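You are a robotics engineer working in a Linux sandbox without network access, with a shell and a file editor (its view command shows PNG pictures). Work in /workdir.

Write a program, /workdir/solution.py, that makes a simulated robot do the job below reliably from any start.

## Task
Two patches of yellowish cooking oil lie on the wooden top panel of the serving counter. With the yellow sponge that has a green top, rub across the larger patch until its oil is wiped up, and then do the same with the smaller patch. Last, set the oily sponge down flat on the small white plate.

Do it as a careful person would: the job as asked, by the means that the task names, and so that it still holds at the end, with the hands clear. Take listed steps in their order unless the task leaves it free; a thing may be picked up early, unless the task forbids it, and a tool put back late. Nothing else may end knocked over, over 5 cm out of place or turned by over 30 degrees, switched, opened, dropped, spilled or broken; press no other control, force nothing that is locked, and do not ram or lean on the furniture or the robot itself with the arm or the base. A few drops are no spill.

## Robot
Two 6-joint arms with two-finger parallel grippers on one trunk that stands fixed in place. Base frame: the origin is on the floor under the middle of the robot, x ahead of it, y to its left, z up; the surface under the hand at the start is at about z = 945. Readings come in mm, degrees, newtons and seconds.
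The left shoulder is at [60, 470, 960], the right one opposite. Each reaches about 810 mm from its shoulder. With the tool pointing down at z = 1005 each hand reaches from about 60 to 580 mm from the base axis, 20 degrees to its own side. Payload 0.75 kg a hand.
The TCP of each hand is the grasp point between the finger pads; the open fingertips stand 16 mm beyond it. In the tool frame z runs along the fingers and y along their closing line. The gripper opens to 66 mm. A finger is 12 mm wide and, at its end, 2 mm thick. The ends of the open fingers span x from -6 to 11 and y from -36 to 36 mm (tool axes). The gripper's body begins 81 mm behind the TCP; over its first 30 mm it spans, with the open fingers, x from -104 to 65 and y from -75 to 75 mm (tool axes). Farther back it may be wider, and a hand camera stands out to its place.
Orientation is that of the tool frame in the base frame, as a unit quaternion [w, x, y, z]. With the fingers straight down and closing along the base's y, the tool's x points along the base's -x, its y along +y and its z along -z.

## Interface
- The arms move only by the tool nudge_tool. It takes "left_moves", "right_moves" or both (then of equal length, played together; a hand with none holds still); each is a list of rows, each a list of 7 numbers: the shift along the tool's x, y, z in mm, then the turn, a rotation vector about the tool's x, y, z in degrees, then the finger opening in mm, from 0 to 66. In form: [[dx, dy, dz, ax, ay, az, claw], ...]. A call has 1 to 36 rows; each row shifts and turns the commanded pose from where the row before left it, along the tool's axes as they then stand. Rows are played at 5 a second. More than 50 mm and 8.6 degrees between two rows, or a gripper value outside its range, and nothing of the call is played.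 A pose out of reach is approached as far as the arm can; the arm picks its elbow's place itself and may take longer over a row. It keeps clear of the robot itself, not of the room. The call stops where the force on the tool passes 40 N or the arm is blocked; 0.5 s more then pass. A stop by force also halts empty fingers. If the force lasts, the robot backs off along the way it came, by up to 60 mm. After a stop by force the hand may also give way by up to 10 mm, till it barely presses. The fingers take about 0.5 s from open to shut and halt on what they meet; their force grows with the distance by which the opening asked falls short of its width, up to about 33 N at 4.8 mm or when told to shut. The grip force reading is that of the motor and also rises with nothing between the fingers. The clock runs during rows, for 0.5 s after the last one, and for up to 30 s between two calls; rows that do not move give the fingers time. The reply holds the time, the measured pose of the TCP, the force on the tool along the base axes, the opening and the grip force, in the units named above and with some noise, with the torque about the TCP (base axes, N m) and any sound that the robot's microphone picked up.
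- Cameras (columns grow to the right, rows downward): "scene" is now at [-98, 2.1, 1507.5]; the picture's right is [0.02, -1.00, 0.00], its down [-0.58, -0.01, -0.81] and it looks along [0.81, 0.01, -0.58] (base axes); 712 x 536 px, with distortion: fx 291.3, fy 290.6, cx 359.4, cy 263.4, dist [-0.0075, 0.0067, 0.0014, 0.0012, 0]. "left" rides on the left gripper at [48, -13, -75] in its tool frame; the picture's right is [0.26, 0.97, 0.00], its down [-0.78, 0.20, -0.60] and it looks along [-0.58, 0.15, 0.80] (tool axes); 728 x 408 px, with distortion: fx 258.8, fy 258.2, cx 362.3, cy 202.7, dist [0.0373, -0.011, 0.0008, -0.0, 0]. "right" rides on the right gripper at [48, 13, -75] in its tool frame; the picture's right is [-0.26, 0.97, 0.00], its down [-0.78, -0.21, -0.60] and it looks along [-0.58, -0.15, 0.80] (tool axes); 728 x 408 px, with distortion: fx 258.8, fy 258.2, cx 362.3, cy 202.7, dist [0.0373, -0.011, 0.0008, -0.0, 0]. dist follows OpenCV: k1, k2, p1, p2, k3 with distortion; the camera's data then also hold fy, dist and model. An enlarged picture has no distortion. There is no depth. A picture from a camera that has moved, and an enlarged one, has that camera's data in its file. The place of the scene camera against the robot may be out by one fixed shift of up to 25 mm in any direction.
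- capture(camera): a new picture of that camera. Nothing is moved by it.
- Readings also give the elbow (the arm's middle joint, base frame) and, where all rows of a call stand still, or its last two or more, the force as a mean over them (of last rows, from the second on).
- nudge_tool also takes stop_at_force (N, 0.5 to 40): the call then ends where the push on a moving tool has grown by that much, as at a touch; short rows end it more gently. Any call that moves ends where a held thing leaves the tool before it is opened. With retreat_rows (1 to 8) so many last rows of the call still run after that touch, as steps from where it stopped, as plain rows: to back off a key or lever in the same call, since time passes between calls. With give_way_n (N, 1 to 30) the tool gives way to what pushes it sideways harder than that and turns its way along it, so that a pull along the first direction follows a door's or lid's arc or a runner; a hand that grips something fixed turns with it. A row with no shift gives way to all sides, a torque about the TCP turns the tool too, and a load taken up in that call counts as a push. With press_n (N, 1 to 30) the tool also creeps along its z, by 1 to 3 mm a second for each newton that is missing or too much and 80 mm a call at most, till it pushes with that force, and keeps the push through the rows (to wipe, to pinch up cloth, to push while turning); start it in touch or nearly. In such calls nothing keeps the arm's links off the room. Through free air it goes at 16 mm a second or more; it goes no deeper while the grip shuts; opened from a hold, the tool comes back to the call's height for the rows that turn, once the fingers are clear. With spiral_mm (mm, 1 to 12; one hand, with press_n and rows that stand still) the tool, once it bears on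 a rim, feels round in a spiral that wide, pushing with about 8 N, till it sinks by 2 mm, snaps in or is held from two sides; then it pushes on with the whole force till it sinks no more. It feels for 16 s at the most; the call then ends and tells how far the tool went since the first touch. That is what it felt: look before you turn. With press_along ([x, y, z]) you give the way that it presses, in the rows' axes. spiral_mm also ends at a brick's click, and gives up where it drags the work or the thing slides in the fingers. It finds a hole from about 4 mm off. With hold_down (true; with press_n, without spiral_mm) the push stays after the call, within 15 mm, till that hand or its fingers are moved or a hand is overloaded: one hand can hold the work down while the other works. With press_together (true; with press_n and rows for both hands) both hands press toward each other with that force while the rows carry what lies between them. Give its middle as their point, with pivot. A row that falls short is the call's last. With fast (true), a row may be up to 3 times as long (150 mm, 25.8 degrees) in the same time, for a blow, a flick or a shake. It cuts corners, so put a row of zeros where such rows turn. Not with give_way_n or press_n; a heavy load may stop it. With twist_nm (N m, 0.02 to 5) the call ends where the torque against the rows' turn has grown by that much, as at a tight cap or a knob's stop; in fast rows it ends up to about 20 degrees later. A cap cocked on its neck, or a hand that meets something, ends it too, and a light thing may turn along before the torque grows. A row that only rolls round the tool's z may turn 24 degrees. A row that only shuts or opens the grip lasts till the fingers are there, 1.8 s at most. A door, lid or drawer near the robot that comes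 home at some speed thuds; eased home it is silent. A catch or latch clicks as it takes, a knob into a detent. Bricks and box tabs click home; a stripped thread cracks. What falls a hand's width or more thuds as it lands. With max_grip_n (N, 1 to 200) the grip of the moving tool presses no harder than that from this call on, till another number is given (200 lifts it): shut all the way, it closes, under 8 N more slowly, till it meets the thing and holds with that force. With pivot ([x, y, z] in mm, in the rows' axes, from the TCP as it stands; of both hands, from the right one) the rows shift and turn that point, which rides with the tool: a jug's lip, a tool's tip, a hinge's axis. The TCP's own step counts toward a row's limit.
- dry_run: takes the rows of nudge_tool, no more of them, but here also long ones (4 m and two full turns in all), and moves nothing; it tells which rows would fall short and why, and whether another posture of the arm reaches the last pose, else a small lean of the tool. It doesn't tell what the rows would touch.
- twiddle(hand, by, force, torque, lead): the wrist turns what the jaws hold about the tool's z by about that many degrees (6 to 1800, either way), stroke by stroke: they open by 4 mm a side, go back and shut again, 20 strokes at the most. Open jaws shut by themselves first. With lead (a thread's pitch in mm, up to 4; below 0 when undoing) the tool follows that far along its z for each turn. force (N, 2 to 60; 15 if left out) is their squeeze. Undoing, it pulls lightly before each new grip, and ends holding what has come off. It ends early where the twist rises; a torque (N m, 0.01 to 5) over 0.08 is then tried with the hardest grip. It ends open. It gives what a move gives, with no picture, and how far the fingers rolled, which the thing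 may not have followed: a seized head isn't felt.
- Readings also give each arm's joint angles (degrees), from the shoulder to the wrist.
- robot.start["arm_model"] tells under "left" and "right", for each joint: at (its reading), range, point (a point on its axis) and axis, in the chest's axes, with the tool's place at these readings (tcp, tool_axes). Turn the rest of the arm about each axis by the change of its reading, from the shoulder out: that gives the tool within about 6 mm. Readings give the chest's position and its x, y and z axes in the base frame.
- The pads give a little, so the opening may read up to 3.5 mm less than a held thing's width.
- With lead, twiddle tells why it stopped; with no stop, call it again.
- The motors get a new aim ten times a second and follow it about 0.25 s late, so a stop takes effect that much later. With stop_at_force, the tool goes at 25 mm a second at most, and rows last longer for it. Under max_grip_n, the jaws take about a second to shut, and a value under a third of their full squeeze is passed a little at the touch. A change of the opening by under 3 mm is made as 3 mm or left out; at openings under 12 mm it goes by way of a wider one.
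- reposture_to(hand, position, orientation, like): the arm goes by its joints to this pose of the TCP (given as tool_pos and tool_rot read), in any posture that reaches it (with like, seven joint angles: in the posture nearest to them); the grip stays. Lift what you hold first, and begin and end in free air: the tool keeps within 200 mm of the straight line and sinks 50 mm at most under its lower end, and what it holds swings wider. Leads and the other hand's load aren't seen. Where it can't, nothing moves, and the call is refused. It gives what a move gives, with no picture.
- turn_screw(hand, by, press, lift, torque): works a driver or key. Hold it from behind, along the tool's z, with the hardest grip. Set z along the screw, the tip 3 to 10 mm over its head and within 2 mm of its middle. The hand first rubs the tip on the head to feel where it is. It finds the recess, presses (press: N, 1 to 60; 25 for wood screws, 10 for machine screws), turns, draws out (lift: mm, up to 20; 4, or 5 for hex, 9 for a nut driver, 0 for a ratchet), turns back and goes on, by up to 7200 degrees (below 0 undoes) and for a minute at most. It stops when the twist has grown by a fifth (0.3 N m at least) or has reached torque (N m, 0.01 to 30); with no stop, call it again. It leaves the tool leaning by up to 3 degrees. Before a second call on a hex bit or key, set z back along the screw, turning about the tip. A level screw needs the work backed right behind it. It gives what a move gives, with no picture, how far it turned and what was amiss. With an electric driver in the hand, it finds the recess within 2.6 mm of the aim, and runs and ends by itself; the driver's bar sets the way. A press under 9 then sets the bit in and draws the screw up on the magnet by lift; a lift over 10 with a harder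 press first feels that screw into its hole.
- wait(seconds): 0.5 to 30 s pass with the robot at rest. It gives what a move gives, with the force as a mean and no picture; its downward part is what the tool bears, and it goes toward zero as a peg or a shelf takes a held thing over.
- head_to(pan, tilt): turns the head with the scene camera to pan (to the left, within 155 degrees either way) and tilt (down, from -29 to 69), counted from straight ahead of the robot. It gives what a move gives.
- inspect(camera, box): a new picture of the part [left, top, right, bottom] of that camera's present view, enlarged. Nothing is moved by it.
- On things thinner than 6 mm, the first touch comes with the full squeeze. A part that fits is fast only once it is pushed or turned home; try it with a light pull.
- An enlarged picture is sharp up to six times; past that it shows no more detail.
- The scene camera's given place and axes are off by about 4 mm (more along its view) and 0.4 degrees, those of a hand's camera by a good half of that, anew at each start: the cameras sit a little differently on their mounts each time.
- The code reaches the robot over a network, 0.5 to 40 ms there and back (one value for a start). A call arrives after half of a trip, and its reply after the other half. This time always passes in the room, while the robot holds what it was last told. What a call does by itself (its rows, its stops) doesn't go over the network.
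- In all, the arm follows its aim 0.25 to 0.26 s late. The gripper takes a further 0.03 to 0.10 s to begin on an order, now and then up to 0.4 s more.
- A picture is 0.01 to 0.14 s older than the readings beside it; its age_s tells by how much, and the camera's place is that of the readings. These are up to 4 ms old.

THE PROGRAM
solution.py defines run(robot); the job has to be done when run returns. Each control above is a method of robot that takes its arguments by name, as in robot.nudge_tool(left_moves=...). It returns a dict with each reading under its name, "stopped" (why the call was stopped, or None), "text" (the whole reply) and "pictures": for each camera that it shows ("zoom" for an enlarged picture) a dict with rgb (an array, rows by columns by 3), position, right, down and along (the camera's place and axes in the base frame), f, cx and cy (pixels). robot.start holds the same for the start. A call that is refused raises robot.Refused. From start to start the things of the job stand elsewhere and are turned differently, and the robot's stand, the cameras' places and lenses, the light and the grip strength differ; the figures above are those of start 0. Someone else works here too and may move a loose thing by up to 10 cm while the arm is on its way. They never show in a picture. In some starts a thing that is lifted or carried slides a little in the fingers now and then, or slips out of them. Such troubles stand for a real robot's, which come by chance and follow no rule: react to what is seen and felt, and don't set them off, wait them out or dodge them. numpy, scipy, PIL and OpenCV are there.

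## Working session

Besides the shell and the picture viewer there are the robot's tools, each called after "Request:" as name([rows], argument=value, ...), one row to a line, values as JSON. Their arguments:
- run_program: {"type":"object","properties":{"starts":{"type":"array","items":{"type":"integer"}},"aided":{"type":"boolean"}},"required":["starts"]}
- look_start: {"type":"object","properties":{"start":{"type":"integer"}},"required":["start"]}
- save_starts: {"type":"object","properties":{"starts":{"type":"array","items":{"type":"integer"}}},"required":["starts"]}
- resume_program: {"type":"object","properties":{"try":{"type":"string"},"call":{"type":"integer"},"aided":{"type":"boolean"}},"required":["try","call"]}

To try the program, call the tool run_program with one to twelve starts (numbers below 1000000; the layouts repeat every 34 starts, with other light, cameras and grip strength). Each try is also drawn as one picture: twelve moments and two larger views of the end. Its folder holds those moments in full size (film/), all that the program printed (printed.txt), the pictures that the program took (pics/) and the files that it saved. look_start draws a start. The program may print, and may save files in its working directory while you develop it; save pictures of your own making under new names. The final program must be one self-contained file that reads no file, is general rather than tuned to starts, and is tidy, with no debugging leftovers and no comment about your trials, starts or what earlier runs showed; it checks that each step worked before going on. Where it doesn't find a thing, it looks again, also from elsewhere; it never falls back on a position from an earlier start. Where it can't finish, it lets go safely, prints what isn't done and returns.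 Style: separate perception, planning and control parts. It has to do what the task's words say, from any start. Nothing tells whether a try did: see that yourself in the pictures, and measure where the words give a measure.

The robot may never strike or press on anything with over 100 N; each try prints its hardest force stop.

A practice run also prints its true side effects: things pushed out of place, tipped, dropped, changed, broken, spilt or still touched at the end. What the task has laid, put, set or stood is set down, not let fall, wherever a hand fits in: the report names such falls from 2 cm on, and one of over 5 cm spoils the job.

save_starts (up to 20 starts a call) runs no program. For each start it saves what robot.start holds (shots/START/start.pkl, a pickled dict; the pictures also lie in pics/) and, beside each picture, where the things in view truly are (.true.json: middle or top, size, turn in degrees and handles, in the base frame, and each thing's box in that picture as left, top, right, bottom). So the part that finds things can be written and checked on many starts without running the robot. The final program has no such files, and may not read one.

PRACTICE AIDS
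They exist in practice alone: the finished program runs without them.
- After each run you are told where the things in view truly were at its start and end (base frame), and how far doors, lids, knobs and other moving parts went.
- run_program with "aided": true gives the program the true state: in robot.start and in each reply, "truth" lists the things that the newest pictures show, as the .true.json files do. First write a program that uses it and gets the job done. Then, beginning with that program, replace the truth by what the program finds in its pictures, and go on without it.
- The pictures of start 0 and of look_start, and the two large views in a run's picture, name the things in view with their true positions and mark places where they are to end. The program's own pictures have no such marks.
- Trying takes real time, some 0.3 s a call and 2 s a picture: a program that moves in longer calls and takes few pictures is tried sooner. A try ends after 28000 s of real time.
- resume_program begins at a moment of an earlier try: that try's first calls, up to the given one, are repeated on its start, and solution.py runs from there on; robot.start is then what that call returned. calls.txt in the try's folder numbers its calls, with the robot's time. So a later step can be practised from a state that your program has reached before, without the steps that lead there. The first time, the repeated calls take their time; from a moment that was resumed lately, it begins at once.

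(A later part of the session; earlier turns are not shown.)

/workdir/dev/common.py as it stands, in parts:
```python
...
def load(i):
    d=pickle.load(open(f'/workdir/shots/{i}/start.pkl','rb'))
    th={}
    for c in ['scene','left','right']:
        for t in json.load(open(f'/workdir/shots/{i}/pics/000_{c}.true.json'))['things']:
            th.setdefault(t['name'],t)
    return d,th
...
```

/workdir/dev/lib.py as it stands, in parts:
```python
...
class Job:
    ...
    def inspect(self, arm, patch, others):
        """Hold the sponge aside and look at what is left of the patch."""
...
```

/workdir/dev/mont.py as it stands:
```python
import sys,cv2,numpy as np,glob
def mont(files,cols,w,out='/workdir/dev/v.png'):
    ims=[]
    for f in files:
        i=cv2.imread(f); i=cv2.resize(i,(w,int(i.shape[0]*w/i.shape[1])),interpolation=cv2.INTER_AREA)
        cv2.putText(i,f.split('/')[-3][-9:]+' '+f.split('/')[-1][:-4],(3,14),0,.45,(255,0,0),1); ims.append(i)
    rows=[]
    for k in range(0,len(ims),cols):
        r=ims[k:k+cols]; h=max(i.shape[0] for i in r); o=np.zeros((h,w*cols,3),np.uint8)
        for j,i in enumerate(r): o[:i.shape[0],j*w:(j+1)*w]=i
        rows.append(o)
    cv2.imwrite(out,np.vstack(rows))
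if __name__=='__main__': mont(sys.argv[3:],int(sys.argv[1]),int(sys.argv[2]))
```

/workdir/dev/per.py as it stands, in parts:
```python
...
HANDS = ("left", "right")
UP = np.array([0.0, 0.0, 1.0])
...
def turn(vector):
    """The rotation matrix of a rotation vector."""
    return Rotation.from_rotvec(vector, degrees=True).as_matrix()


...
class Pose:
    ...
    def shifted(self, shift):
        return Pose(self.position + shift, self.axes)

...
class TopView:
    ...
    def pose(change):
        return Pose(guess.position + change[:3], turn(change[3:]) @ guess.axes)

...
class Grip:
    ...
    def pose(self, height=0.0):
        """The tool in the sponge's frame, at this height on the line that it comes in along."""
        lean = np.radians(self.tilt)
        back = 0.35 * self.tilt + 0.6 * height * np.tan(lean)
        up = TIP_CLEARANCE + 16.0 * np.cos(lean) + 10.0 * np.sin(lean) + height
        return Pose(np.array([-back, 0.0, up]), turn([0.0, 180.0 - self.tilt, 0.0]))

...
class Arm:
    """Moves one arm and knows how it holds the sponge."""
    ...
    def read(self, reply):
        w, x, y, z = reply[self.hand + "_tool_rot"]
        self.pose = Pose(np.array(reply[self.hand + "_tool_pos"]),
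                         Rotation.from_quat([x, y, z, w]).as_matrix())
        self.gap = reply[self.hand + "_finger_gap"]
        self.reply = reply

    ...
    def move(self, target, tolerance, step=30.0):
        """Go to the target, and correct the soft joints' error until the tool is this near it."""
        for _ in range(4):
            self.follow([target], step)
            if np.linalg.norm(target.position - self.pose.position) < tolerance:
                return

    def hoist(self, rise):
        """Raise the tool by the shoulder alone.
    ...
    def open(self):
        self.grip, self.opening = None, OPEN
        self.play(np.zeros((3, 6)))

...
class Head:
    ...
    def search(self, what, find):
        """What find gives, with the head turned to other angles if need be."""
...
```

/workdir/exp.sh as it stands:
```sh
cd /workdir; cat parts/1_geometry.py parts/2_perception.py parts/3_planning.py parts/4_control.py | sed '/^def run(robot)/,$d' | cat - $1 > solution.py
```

```bash
cd /workdir; cat dev/e5.py | head -40; cat > dev/e8.py <<'E'
import pickle
def boot(robot, hand):
    d = pickle.load(open('/workdir/shots/15/start.pkl', 'rb'))
    r = robot.wait(seconds=0.5)
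    start = dict(d); start.update({k: v for k, v in r.items() if k != 'pictures'})
    start['pictures'] = dict(d['pictures'])
    for h in HANDS:
        start['pictures'][h] = robot.capture(camera=h)['pictures'][h]
    class R:
        def __getattr__(s, k): return start if k == 'start' else getattr(robot, k)
    return Arm(R(), hand)
def tr(arm, text):
    r = arm.robot.capture(camera='scene')
    print(text, arm.pose.position.round(1), arm.gap, [{k: t[k] for k in t if k not in ('name', 'box')} for t in r.get('truth', []) if t['name'] == 'sponge'])
def shot(arm, text):
    arm.robot.inspect(camera=arm.hand, box=[200, 30, 520, 210])
    arm.robot.inspect(camera='scene', box=[170, 180, 330, 300])
    tr(arm, text)
def run(robot):
    arm = boot(robot, 'left')
    shot(arm, 'start')
    for k in range(5):
        arm.hoist(9.0)
        shot(arm, 'up')
E
sh exp.sh dev/e8.py
```

```text
import pickle
def run(robot):
    log = []
    for hand in HANDS:
        arm = Arm(robot, hand)
        cmd = [arm.pose]
        def go(target, step=25.0):
            meas = arm.pose
            arm.pose = cmd[0]
            arm.follow([target], step)
            cmd[0] = target
            r = arm.reply
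            log.append(dict(hand=hand, cmd=(target.position, target.axes), pose=(arm.pose.position, arm.pose.axes),
                            q=r[hand + "_joint angles"], F=r[hand + "_contact_force"], T=r[hand + "_ft_torque"]))
        sh = arm.reach.shoulder
        side = -1 if hand == "left" else 1
        for radius, tilt in ((420, 10), (600, 38), (720, 45)):
            head = side * 15.0
            base = Pose(sh + radius * direction(np.array(head)) + 130 * UP, turn(head * UP) @ turn([0, 180.0 - tilt, 0]))
            go(base)
            out = direction(np.array(head)); lat = np.cross(UP, out)
            for vec in (UP * 8, out * 6, lat * 6):
                for k in (1, 2, 3, 2, 1, 0, -1, -2, -3, -2, -1, 0):
                    go(base.shifted(vec * (k - 3 * (vec @ out > 1))))
            for ax in (out, lat, UP):
                for k in (2, -2, 0):
                    go(Pose(base.position, turn(ax * 3.0 * k) @ base.axes))
        go(Pose(sh + [230.0, 0.0, 190.0], turn([0.0, 180.0, 0.0])))
    pickle.dump((robot.start["arm_model"], log), open("log.pkl", "wb"))
    print("DBG" + " " * 3000)
```

Request:
resume_program(try="023_start151", call=39, aided=true)

```text
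start 151: the program ran to its end; ended at 32 s after 28 calls; force stops 0; side effects: sponge is still touched; sponge doesn't lie flat; sponge was laid on the spill, not wiped over it; picture: runs/024_start151/film.png
truly, at the start (base frame, mm): sponge middle [469.0, 272.0, 961.0]; small tea plate middle [644.0, -23.0, 955.0], turned -88.0 degrees; nail brush middle [650.0, -250.0, 962.0], turned -90.0 degrees
truly, at the end (base frame, mm): sponge middle [463.0, 273.0, 1004.0]; small tea plate middle [644.0, -23.0, 955.0], turned -88.0 degrees
start [442.5 258.9 991. ] 65.9 [{'centre': [469.0, 273.0, 962.0], 'corners': [[519.0, 252.0, 951.0], [506.0, 312.0, 974.0], [419.0, 293.0, 973.0], [432.0, 233.0, 952.0]], 'top_z': 980.0}]
up [ 442.4  260.4 1002.8] 65.9 [{'centre': [465.0, 272.0, 965.0], 'corners': [[518.0, 258.0, 957.0], [495.0, 317.0, 973.0], [411.0, 286.0, 973.0], [434.0, 227.0, 957.0]], 'top_z': 985.0}]
up [ 441.1  260.8 1013.3] 65.9 [{'centre': [462.0, 269.0, 971.0], 'corners': [[517.0, 259.0, 970.0], [488.0, 318.0, 972.0], [408.0, 279.0, 972.0], [436.0, 220.0, 969.0]], 'top_z': 996.0}]
up [ 440.1  261.9 1023.9] 65.9 [{'centre': [461.0, 269.0, 981.0], 'corners': [[516.0, 261.0, 982.0], [486.0, 319.0, 981.0], [407.0, 278.0, 979.0], [437.0, 220.0, 980.0]], 'top_z': 1008.0}]
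up [ 438.9  263.7 1034.3] 65.9 [{'centre': [461.0, 271.0, 992.0], 'corners': [[516.0, 262.0, 994.0], [486.0, 320.0, 993.0], [407.0, 279.0, 989.0], [436.0, 221.0, 991.0]], 'top_z': 1020.0}]
up [ 438.6  264.9 1043. ] 65.9 [{'centre': [463.0, 273.0, 1004.0], 'corners': [[517.0, 261.0, 1006.0], [490.0, 321.0, 1008.0], [409.0, 285.0, 1002.0], [435.0, 225.0, 999.0]], 'top_z': 1031.0}]
```

```bash
cd /workdir; ls runs/024_start151/pics/; python3 dev/mont.py 3 560 $(ls runs/024_start151/pics/*zoom.png | sed -n '1p;3p;5p;7p;9p;11p;2p;8p;12p')
```

```text
044_left.json
044_left.png
046_left.json
046_left.png
047_right.json
047_right.png
048_zoom.json
048_zoom.png
049_zoom.json
049_zoom.png
050_scene.json
050_scene.png
054_zoom.json
054_zoom.png
055_zoom.json
055_zoom.png
056_scene.json
056_scene.png
058_zoom.json
058_zoom.png
059_zoom.json
059_zoom.png
060_scene.json
060_scene.png
062_zoom.json
062_zoom.png
063_zoom.json
063_zoom.png
064_scene.json
064_scene.png
066_zoom.json
066_zoom.png
067_zoom.json
067_zoom.png
068_scene.json
068_scene.png
070_zoom.json
070_zoom.png
071_zoom.json
071_zoom.png
072_scene.json
072_scene.png
```

View /workdir/dev/v.png

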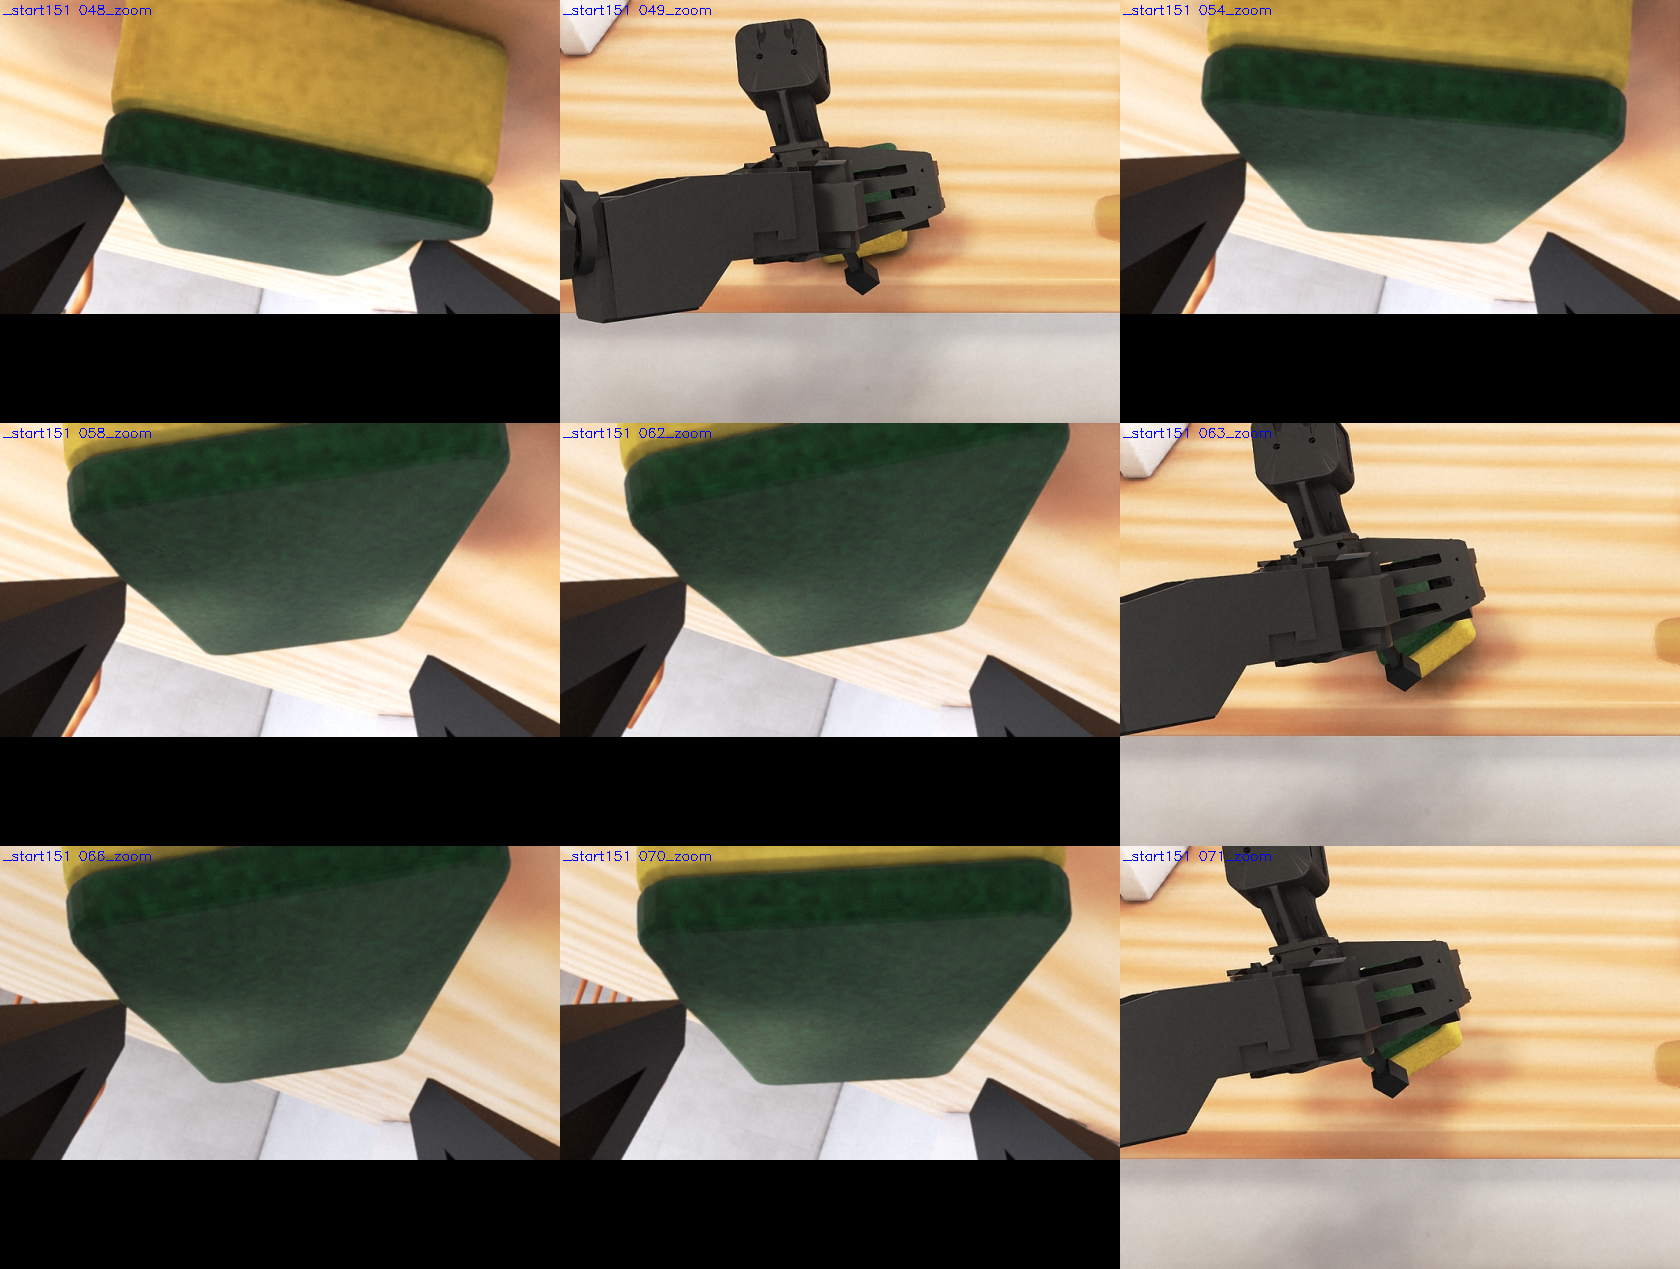

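```bash
cd /workdir; cat > dev/t31.py <<'E'
import sys,glob,re,numpy as np
tot=0;bad=0
for run in sys.argv[1:]:
  for d in sorted(glob.glob(f'../runs/{run}_start*')):
    seq=[];tilt=None
    L=open(d+'/printed.txt').read().split('\n')
    for l in L:
        m=re.search(r"hand='(\w).*tilt=([\d]+)",l)
        if m: tilt=m.group(1)+m.group(2)
        m=re.match(r'DBG  e \[([^\]]*)\] \[([^\]]*)\] (\S+)',l)
        if m:
            v=[float(x) for x in m.group(1).split()]; r=[float(x) for x in m.group(2).split()]
            if v[1]<25: seq.append('%.1f/%.0f/r%.1f/d%s'%(v[0],v[1],r[0],m.group(3)))
        elif seq and 'lost' not in l:
            tot+=1; caught=not l.startswith(('DBG  d',)) and 'closed' not in l; bad+=caught
            print(d.split('/')[-1],tilt,' '.join(seq),'CAUGHT' if caught else ''); seq=[]
print(tot,bad)
E
cd dev; python3 t31.py 015 016 017 018 019 020 021 022 023 > /tmp/e.txt; grep -A1 CAUGHT /tmp/e.txt; tail -1 /tmp/e.txt; grep -v CAUGHT /tmp/e.txt | tail -90
```

```text
017_start0 l38 -0.3/24/r0.1/d0.4 -0.7/21/r0.0/d0.4 -1.2/17/r-1.6/d1.7 CAUGHT
017_start0 l38 -0.0/24/r0.1/d0.3 0.8/22/r-0.0/d0.5 0.9/21/r-0.0/d0.4 0.8/21/r-0.0/d0.4 -0.2/21/r0.1/d0.4 -0.6/19/r-0.1/d1.0 -1.0/18/r-0.4/d1.8 
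--
021_start3 r30 1.2/23/r0.0/d0.3 1.2/23/r0.0/d0.4 1.3/20/r0.6/d1.7 2.1/18/r4.5/d1.3 CAUGHT
021_start3 r30 0.4/24/r0.0/d0.3 0.1/21/r-0.0/d0.3 -0.3/17/r-0.0/d0.3 
--
023_start151 l50 0.0/22/r0.1/d0.7 -0.5/20/r-0.1/d0.7 -0.9/18/r-1.1/d1.0 -1.6/16/r-3.1/d1.3 CAUGHT
023_start152 r45 -0.6/23/r0.0/d0.7 -0.5/22/r0.0/d0.7 -0.8/21/r-0.0/d1.0 -0.9/16/r-0.1/d0.7 
--
023_start162 l50 1.0/25/r0.0/d0.8 1.0/22/r0.3/d0.7 1.1/21/r0.9/d0.8 1.5/20/r2.6/d0.6 CAUGHT
023_start162 l50 -0.8/24/r0.1/d0.8 0.4/23/r0.0/d0.9 0.8/21/r0.0/d0.9 1.2/18/r-0.0/d1.1 
120 4
018_start0 l38 -0.3/23/r0.0/d0.4 0.1/20/r0.1/d0.5 -0.5/16/r0.0/d0.4 
018_start15 l50 0.1/24/r-0.0/d0.6 0.3/21/r-0.0/d0.7 -0.1/18/r-0.0/d0.8 -0.4/16/r-0.0/d0.7 
018_start16 r45 -0.5/24/r0.0/d0.5 -0.3/19/r-0.0/d0.5 -0.7/13/r-0.0/d0.7 
018_start23 l50 -0.8/22/r0.0/d0.7 -0.3/22/r0.0/d0.8 0.5/20/r0.0/d0.8 0.4/16/r-0.0/d0.7 
018_start23 r45 -0.5/24/r0.1/d0.4 -0.7/21/r0.1/d0.5 -0.9/18/r0.1/d0.5 
018_start32 l45 -0.8/20/r0.2/d0.6 -0.6/17/r0.1/d0.7 
018_start7 l30 1.2/25/r0.1/d0.3 1.1/24/r0.0/d0.3 -0.3/24/r0.0/d0.2 -1.2/21/r0.0/d0.2 -1.3/21/r0.1/d0.3 -0.8/20/r0.0/d0.2 0.7/17/r0.0/d0.3 
018_start7 r45 0.1/23/r0.0/d0.6 -0.1/20/r0.0/d0.5 -0.3/16/r0.0/d0.6 
019_start102 l38 0.1/24/r0.0/d0.4 -0.2/21/r-0.0/d0.5 -0.4/19/r-0.0/d0.4 0.2/16/r-0.0/d0.4 
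019_start103 l45 0.6/24/r0.0/d0.6 -0.3/20/r-0.0/d0.6 -1.2/18/r0.1/d0.6 -1.3/18/r0.1/d0.7 0.2/16/r0.1/d0.6 
019_start103 r10 -0.0/24/r-0.0/d0.4 0.0/21/r-0.0/d0.5 0.1/19/r-0.0/d0.4 0.1/17/r-0.1/d0.4 
019_start104 l20 -0.4/23/r-0.0/d0.5 -0.1/20/r-0.0/d0.4 0.6/18/r-0.1/d0.7 0.8/16/r0.2/d0.9 
019_start104 r45 -0.4/22/r0.0/d0.6 -0.3/19/r0.0/d0.6 -0.2/17/r0.1/d0.6 
019_start105 r30 -0.8/22/r0.0/d0.3 0.4/20/r-0.0/d0.2 0.5/18/r0.4/d1.3 
019_start106 l38 0.3/22/r0.1/d0.5 -0.1/18/r0.0/d0.4 
019_start106 r10 -0.1/22/r-0.0/d0.6 -0.2/19/r0.0/d0.6 -0.4/15/r-0.0/d0.6 
019_start107 l38 -0.4/23/r0.0/d0.3 -0.1/21/r0.0/d0.3 0.2/18/r0.0/d0.4 
019_start108 r45 -1.0/25/r-0.0/d0.5 -0.9/25/r0.0/d0.5 0.1/25/r0.0/d0.5 0.8/21/r-0.0/d0.5 0.9/18/r-0.0/d0.6 -0.4/19/r0.0/d0.6 0.2/16/r0.0/d0.6 
019_start109 l30 -0.1/24/r0.0/d0.3 0.5/20/r0.0/d0.4 0.4/18/r0.0/d0.3 
019_start109 r45 -0.5/24/r0.0/d0.4 -0.2/22/r0.1/d0.5 0.2/19/r0.1/d0.6 0.1/16/r0.0/d0.5 
019_start110 r20 0.1/23/r0.0/d0.3 0.2/21/r0.0/d0.3 -0.2/17/r0.0/d0.3 
019_start111 r30 -0.5/22/r0.0/d0.4 0.1/19/r0.0/d0.5 0.4/15/r0.1/d0.5 
019_start112 r20 -0.0/24/r-0.0/d0.3 0.1/24/r-0.1/d0.2 0.2/21/r-0.0/d0.3 -0.6/16/r-0.3/d0.6 
019_start113 r38 0.4/24/r-0.0/d0.3 -0.3/22/r0.0/d0.3 0.1/18/r0.0/d0.4 
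020_start114 l30 0.3/24/r0.0/d0.2 0.2/21/r0.1/d0.2 0.2/18/r0.0/d0.3 
020_start115 l38 0.1/24/r-0.0/d0.4 -1.2/21/r0.0/d0.4 -0.8/21/r-0.0/d0.4 0.4/19/r0.0/d0.5 0.0/18/r-0.0/d0.5 
020_start115 r30 -0.4/24/r0.0/d0.2 0.5/21/r0.0/d0.3 0.1/18/r0.0/d0.3 -0.0/14/r0.0/d0.2 
020_start116 l20 0.3/25/r0.1/d0.4 -0.1/22/r0.1/d0.4 -0.6/19/r0.1/d0.4 -1.1/16/r-0.6/d0.8 
020_start116 r38 0.2/24/r0.0/d0.3 0.0/21/r0.1/d0.3 -0.1/17/r0.1/d0.4 
020_start117 l50 -0.1/24/r0.1/d0.7 -1.3/21/r0.1/d0.6 -1.0/21/r0.0/d0.7 -0.2/21/r0.1/d0.7 0.3/21/r0.0/d0.7 0.3/19/r0.0/d0.8 0.1/15/r0.0/d0.6 
020_start118 r45 -0.1/25/r0.0/d0.6 -0.4/22/r-0.0/d0.6 -0.2/18/r-0.1/d0.7 0.3/14/r-0.1/d0.7 
020_start119 l38 -0.2/22/r-0.0/d0.3 0.1/19/r0.4/d0.4 -0.3/16/r-0.0/d0.4 
020_start120 r30 0.4/24/r0.0/d0.2 -0.0/21/r-0.0/d0.2 0.1/17/r0.0/d0.3 
020_start121 r38 0.4/20/r0.0/d0.3 0.0/18/r0.0/d0.4 
020_start122 r30 -1.8/24/r0.0/d0.2 -0.3/23/r-0.0/d0.4 0.4/20/r-0.0/d0.4 0.1/18/r0.0/d0.3 -0.4/15/r0.0/d0.3 
020_start123 l38 -0.0/24/r-0.0/d0.2 0.0/22/r-0.1/d0.3 0.0/18/r-0.0/d0.3 -0.2/15/r-0.0/d0.4 
020_start124 l45 0.7/22/r0.0/d0.5 -0.6/21/r0.1/d0.6 -0.5/19/r0.0/d0.6 -0.4/16/r0.0/d0.7 
020_start125 l50 1.1/24/r0.0/d0.7 -0.5/24/r0.1/d0.7 -1.4/22/r0.1/d0.7 -1.0/22/r0.1/d0.7 -0.7/22/r0.1/d0.7 0.3/20/r0.0/d0.8 0.8/18/r0.1/d0.7 2.0/12/r0.4/d0.7 0.2/12/r0.1/d0.9 
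020_start125 r45 0.3/23/r0.0/d0.4 0.3/20/r0.0/d0.5 0.3/17/r0.0/d0.6 
021_start0 l38 -0.2/24/r0.0/d0.4 -0.5/21/r0.1/d0.3 -1.2/17/r-1.2/d2.1 
021_start17 l38 -0.0/22/r-0.0/d0.3 -0.3/18/r-0.0/d0.4 -0.4/15/r0.1/d0.4 
021_start3 r30 0.4/24/r0.0/d0.3 0.1/21/r-0.0/d0.3 -0.3/17/r-0.0/d0.3 
021_start4 l38 -0.8/25/r-0.0/d0.8 -0.8/24/r-0.0/d0.8 0.3/22/r0.0/d0.9 -0.1/18/r-0.0/d0.9 
021_start4 r10 -0.3/25/r0.1/d0.4 -0.5/23/r0.1/d0.4 -0.7/20/r0.0/d0.5 -0.9/16/r-0.3/d0.7 
022_start126 l45 -0.7/22/r0.1/d0.5 -0.4/20/r0.1/d0.6 -0.2/19/r0.1/d0.7 0.4/18/r0.2/d0.5 
022_start127 l30 0.4/24/r0.0/d0.2 -0.8/21/r0.0/d0.2 -0.6/18/r0.1/d0.2 -0.2/14/r0.0/d0.2 
022_start127 r30 -0.5/24/r0.0/d0.2 -0.5/22/r0.0/d0.2 -0.5/20/r0.0/d0.3 -0.5/18/r-0.0/d0.3 
022_start128 l50 0.2/24/r-0.1/d0.7 -0.1/21/r-0.0/d0.7 0.6/18/r-0.0/d0.9 
022_start129 l38 1.0/25/r-0.0/d0.4 0.9/25/r-0.0/d0.4 -0.8/24/r0.1/d0.4 -1.1/21/r0.1/d0.5 -1.0/21/r0.0/d0.6 0.2/20/r0.0/d0.4 0.7/20/r0.0/d0.5 0.2/16/r0.0/d0.5 
022_start129 r20 -0.2/24/r-0.1/d0.3 -0.1/20/r-0.0/d0.3 -0.5/16/r-0.1/d0.3 
022_start130 l38 0.7/22/r-0.0/d0.3 0.1/22/r0.0/d0.3 -0.1/20/r-0.0/d0.3 0.2/18/r-0.0/d0.4 
022_start131 l38 0.2/24/r-0.0/d0.3 -0.1/20/r-0.1/d0.3 -0.1/17/r-0.0/d0.3 
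022_start131 r38 0.4/24/r0.0/d0.3 0.1/22/r-0.0/d0.3 -0.0/19/r-0.0/d0.3 -0.2/16/r0.0/d0.4 
022_start132 l30 -0.1/23/r-0.0/d0.2 -0.1/21/r-0.0/d0.3 -0.3/17/r-0.0/d0.3 
022_start132 r20 -0.6/22/r-0.0/d0.3 -0.1/19/r-0.1/d0.3 -0.1/17/r0.0/d0.2 
022_start133 l38 -0.4/24/r-0.0/d0.7 0.2/20/r-0.0/d0.7 -0.0/17/r0.0/d0.9 
022_start134 l45 0.9/22/r0.3/d0.5 -0.4/23/r0.1/d0.6 -0.2/19/r0.0/d0.6 0.3/17/r0.1/d0.6 
022_start135 r38 -0.0/23/r-0.0/d0.2 0.0/20/r0.0/d0.4 0.6/17/r-0.0/d0.4 
022_start154 r30 -0.8/22/r0.0/d0.3 -0.5/19/r-0.3/d0.3 -0.9/18/r-1.1/d0.7 
022_start159 l45 -0.1/24/r0.0/d0.5 -0.3/21/r-0.1/d0.5 -0.3/20/r-0.9/d0.8 0.7/15/r-0.1/d0.7 
022_start159 r45 -0.3/22/r-0.0/d0.6 -0.3/20/r0.0/d0.6 -0.1/16/r-0.0/d0.7 
023_start128 l50 0.2/23/r0.0/d0.7 0.3/20/r-0.0/d0.9 0.0/17/r-0.0/d0.8 
023_start128 l50 -0.2/22/r0.0/d0.7 0.0/21/r0.0/d0.8 0.1/19/r0.0/d0.8 0.2/15/r0.0/d0.7 
023_start138 l20 -0.0/24/r0.0/d0.2 0.1/21/r0.0/d0.3 0.4/18/r0.0/d0.3 
023_start138 r45 0.5/23/r-0.1/d0.9 0.8/20/r-0.0/d0.6 0.4/20/r0.0/d0.6 -0.4/18/r-0.1/d0.7 
023_start142 r45 0.4/25/r-0.0/d0.5 0.3/22/r-0.0/d0.5 -0.4/19/r-0.0/d0.6 0.1/15/r-0.0/d0.7 
023_start142 r50 0.2/24/r0.0/d0.7 0.2/21/r-0.0/d0.7 0.2/18/r-0.0/d0.7 
023_start142 r50 0.7/24/r0.0/d0.7 0.8/21/r0.0/d0.7 0.3/19/r-0.0/d0.8 -0.5/15/r0.0/d0.7 
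023_start150 l10 -0.1/22/r-0.0/d0.4 0.1/20/r-0.0/d0.5 0.4/17/r-0.0/d0.5 
023_start150 r38 0.3/25/r-0.1/d0.3 -0.1/23/r-0.1/d0.3 -0.2/19/r-0.1/d0.3 -0.3/16/r-0.1/d0.3 
023_start150 r45 -0.1/22/r-0.0/d0.5 -0.1/19/r-0.1/d0.6 -0.2/15/r0.0/d0.7 
023_start150 r45 -0.1/23/r0.0/d0.6 -0.0/20/r-0.0/d0.6 0.1/17/r0.0/d0.7 
023_start152 r45 -0.6/23/r0.0/d0.7 -0.5/22/r0.0/d0.7 -0.8/21/r-0.0/d1.0 -0.9/16/r-0.1/d0.7 
023_start156 r30 0.1/22/r0.0/d0.3 -0.5/18/r0.1/d0.4 0.1/16/r0.1/d0.3 
023_start156 r30 1.0/23/r0.1/d0.3 1.1/23/r0.1/d0.4 0.5/22/r0.0/d0.2 0.2/20/r0.0/d0.3 -0.1/18/r-0.0/d0.2 
023_start156 r30 0.4/24/r0.1/d0.3 0.1/20/r-0.0/d0.2 0.2/21/r0.0/d0.2 0.2/17/r-0.0/d0.3 
023_start162 l50 -0.8/24/r0.1/d0.8 0.4/23/r0.0/d0.9 0.8/21/r0.0/d0.9 1.2/18/r-0.0/d1.1 
023_start162 l50 0.8/21/r0.0/d0.8 0.8/18/r-0.0/d0.7 
023_start162 l50 -0.5/22/r0.0/d0.8 -0.5/20/r0.0/d0.9 -0.5/16/r-0.1/d0.8 
023_start165 l38 -0.0/23/r0.0/d0.3 -0.2/19/r0.0/d0.4 -0.3/18/r-0.0/d0.4 
023_start165 r38 0.4/23/r0.1/d0.3 -0.5/20/r0.1/d0.4 -1.1/18/r0.1/d0.5 
023_start165 r45 -0.3/22/r-0.0/d0.6 -0.2/19/r-0.0/d0.6 -0.1/16/r0.0/d0.7 
023_start165 r45 0.7/23/r-0.0/d0.6 0.8/20/r0.0/d0.6 0.4/20/r0.0/d0.6 -0.0/16/r0.1/d0.6 
023_start168 l45 -0.3/24/r-0.0/d0.6 0.2/20/r-0.0/d0.6 0.5/17/r0.0/d0.7 
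023_start169 r38 -0.5/22/r-0.0/d0.3 -0.7/20/r-0.0/d0.3 -0.6/17/r0.0/d0.3 
023_start169 r38 0.8/24/r0.0/d0.3 0.7/22/r-0.0/d0.3 0.4/18/r0.5/d0.6 
023_start169 r38 0.6/24/r-0.1/d0.3 0.7/22/r-0.0/d0.3 0.7/19/r-0.1/d0.4 -0.5/15/r-0.1/d0.4 
023_start193 l45 0.4/23/r0.0/d0.5 0.3/19/r-0.0/d0.6 0.0/16/r0.0/d0.7 
023_start193 r45 1.1/24/r0.0/d0.5 0.4/24/r0.0/d0.5 -0.9/21/r0.0/d0.5 -0.9/21/r0.1/d0.5 -0.8/21/r0.0/d0.6 0.1/21/r-0.0/d0.6 0.4/18/r0.0/d0.6 
120 4
```

```bash
cd /workdir; python3 - <<'E'
s=open('dev/e8.py').read()
open('dev/e8_base.py','w').write(s[:s.index('def run(robot)')].replace("[{k: t[k] for k in t if k not in ('name', 'box')} for t","[(t['centre'], t['top_z']) for t")+'''
def side(arm, mm, along=0.0, up=0.0):
    d = turn(arm.pose.heading * UP) @ [along, mm, up]
    arm.move(arm.pose.shifted(d), 1.5, step=8.0)
def up(arm, n=4):
    for k in range(n):
        arm.hoist(9.0); tr(arm, 'up')
''')
E
cat > mk.sh <<'E'
cd /workdir; (cat dev/e8_base.py; echo "def run(robot):"; echo "    arm = boot(robot, '$1'); tr(arm, 'start')"; echo "    $2") > dev/e8.py; sh exp.sh dev/e8.py
E
sh mk.sh left "arm.shut(); tr(arm,'shut'); arm.open(); tr(arm,'open'); up(arm)"
```

```text
(no output)
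```

Request:
resume_program(try="023_start151", call=39, aided=true)

```text
start 151: the program crashed; ended at 30 s after 5 calls; force stops 0; side effects: sponge is still touched; sponge was laid on the spill, not wiped over it; picture: runs/025_start151/film.png
truly, at the start (base frame, mm): sponge middle [469.0, 272.0, 961.0]; small tea plate middle [644.0, -23.0, 955.0], turned -88.0 degrees; nail brush middle [650.0, -250.0, 962.0], turned -90.0 degrees
truly, at the end (base frame, mm): sponge middle [464.0, 293.0, 961.0]; small tea plate middle [644.0, -23.0, 955.0], turned -88.0 degrees
start [442.7 259.  991.3] 65.9 [([469.0, 273.0, 962.0], 980.0)]
Traceback (most recent call last):
  File "solution.py", line 1485, in run
    arm.shut(); tr(arm,'shut'); arm.open(); tr(arm,'open'); up(arm)
    ~~~~~~~~^^
  File "solution.py", line 886, in shut
    raise Setback("the fingers did not close on the sponge")
<run_path>.Setback: the fingers did not close on the sponge
```

```bash
cd /workdir; sh mk.sh left "low=arm.pose; up(arm,2); arm.move(low,3.0,step=8.0); tr(arm,'low'); side(arm,0,0,-14); tr(arm,'deep'); arm.shut(); tr(arm,'shut'); arm.open(); tr(arm,'open'); up(arm,5)"
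```

```text
(no output)
```

Request:
resume_program(try="023_start151", call=39, aided=true)

```text
start 151: the program ran to its end; ended at 44 s after 31 calls; force stops 0; side effects: sponge was laid on the spill, not wiped over it; picture: runs/026_start151/film.png
truly, at the start (base frame, mm): sponge middle [469.0, 272.0, 961.0]; small tea plate middle [644.0, -23.0, 955.0], turned -88.0 degrees; nail brush middle [650.0, -250.0, 962.0], turned -90.0 degrees
truly, at the end (base frame, mm): sponge middle [464.0, 274.0, 961.0]; small tea plate middle [644.0, -23.0, 955.0], turned -88.0 degrees
start [442.7 259.  991.3] 65.9 [([469.0, 273.0, 962.0], 980.0)]
up [ 442.4  260.3 1003.4] 65.9 [([465.0, 272.0, 965.0], 985.0)]
up [ 441.2  261.2 1014.1] 65.9 [([462.0, 269.0, 971.0], 997.0)]
low [443.  260.  992.4] 65.9 [([465.0, 274.0, 961.0], 977.0)]
deep [443.  259.9 977.4] 65.9 [([465.0, 274.0, 961.0], 977.0)]
shut [442.8 259.6 976.9] 38.3 [([464.0, 274.0, 961.0], 978.0)]
open [442.4 259.7 975.8] 65.9 [([465.0, 274.0, 961.0], 977.0)]
up [441.4 260.6 983.6] 65.9 [([465.0, 274.0, 961.0], 977.0)]
up [441.2 261.5 994.6] 65.9 [([464.0, 274.0, 961.0], 977.0)]
up [ 440.   262.  1003.4] 65.9 [([464.0, 274.0, 961.0], 977.0)]
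up [ 439.3  262.9 1013.4] 65.9 [([464.0, 274.0, 961.0], 977.0)]
up [ 438.4  264.2 1022.7] 65.9 [([464.0, 274.0, 961.0], 977.0)]
```

```bash
cd /workdir; sh mk.sh left "arm.hoist(5.0); tr(arm,'up'); side(arm,10); tr(arm,'side'); side(arm,-20); tr(arm,'side'); side(arm,10,10); tr(arm,'fwd'); side(arm,0,-20); tr(arm,'back'); up(arm,3)"
```

```text
(no output)
```

Request:
resume_program(try="023_start151", call=39, aided=true)

```text
start 151: the program ran to its end; ended at 43 s after 30 calls; force stops 0; side effects: sponge was laid on the spill, not wiped over it; picture: runs/027_start151/film.png
truly, at the start (base frame, mm): sponge middle [469.0, 272.0, 961.0]; small tea plate middle [644.0, -23.0, 955.0], turned -88.0 degrees; nail brush middle [650.0, -250.0, 962.0], turned -90.0 degrees
truly, at the end (base frame, mm): sponge middle [463.0, 273.0, 961.0]; small tea plate middle [644.0, -23.0, 955.0], turned -88.0 degrees
start [442.7 259.  991.3] 65.9 [([469.0, 273.0, 962.0], 980.0)]
up [442.8 259.7 995.4] 65.9 [([467.0, 273.0, 962.0], 978.0)]
side [441.5 270.3 997.2] 65.9 [([463.0, 283.0, 962.0], 979.0)]
side [444.5 250.9 997.4] 65.9 [([464.0, 265.0, 962.0], 980.0)]
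fwd [453.1 262.9 994.2] 65.9 [([474.0, 276.0, 961.0], 977.0)]
back [432.9 260.4 994.2] 65.9 [([463.0, 273.0, 961.0], 977.0)]
up [ 431.9  261.  1002.6] 65.9 [([463.0, 273.0, 961.0], 977.0)]
up [ 431.2  262.  1014.2] 65.9 [([463.0, 273.0, 961.0], 977.0)]
up [ 430.   262.7 1024. ] 65.9 [([463.0, 273.0, 961.0], 977.0)]
```

```bash
cd /workdir; sh mk.sh left "up(arm,2); robot.wait(seconds=10.0); tr(arm,'waited'); arm.play([[0,12,0,0,0,0],[0,-24,0,0,0,0],[0,24,0,0,0,0],[0,-24,0,0,0,0],[0,12,0,0,0,0],[0]*6],fast=True); tr(arm,'shaken'); up(arm,2)"
```

```text
(no output)
```

Request:
resume_program(try="023_start151", call=39, aided=true)

```text
start 151: the program ran to its end; ended at 44 s after 19 calls; force stops 0; side effects: sponge was laid on the spill, not wiped over it; picture: runs/028_start151/film.png
truly, at the start (base frame, mm): sponge middle [469.0, 272.0, 961.0]; small tea plate middle [644.0, -23.0, 955.0], turned -88.0 degrees; nail brush middle [650.0, -250.0, 962.0], turned -90.0 degrees
truly, at the end (base frame, mm): sponge middle [467.0, 273.0, 961.0]; small tea plate middle [644.0, -23.0, 955.0], turned -88.0 degrees
start [442.7 259.  991.3] 65.9 [([469.0, 273.0, 962.0], 980.0)]
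up [ 442.4  260.1 1002.5] 65.9 [([467.0, 273.0, 961.0], 977.0)]
up [ 441.7  260.8 1014.6] 65.9 [([467.0, 273.0, 961.0], 977.0)]
waited [ 441.7  260.8 1014.6] 65.9 [([467.0, 273.0, 961.0], 977.0)]
shaken [ 441.5  260.1 1022.2] 65.9 [([467.0, 273.0, 961.0], 977.0)]
up [ 440.6  262.2 1031.8] 65.9 [([467.0, 273.0, 961.0], 977.0)]
up [ 439.1  264.2 1042.4] 65.9 [([467.0, 273.0, 961.0], 977.0)]
```

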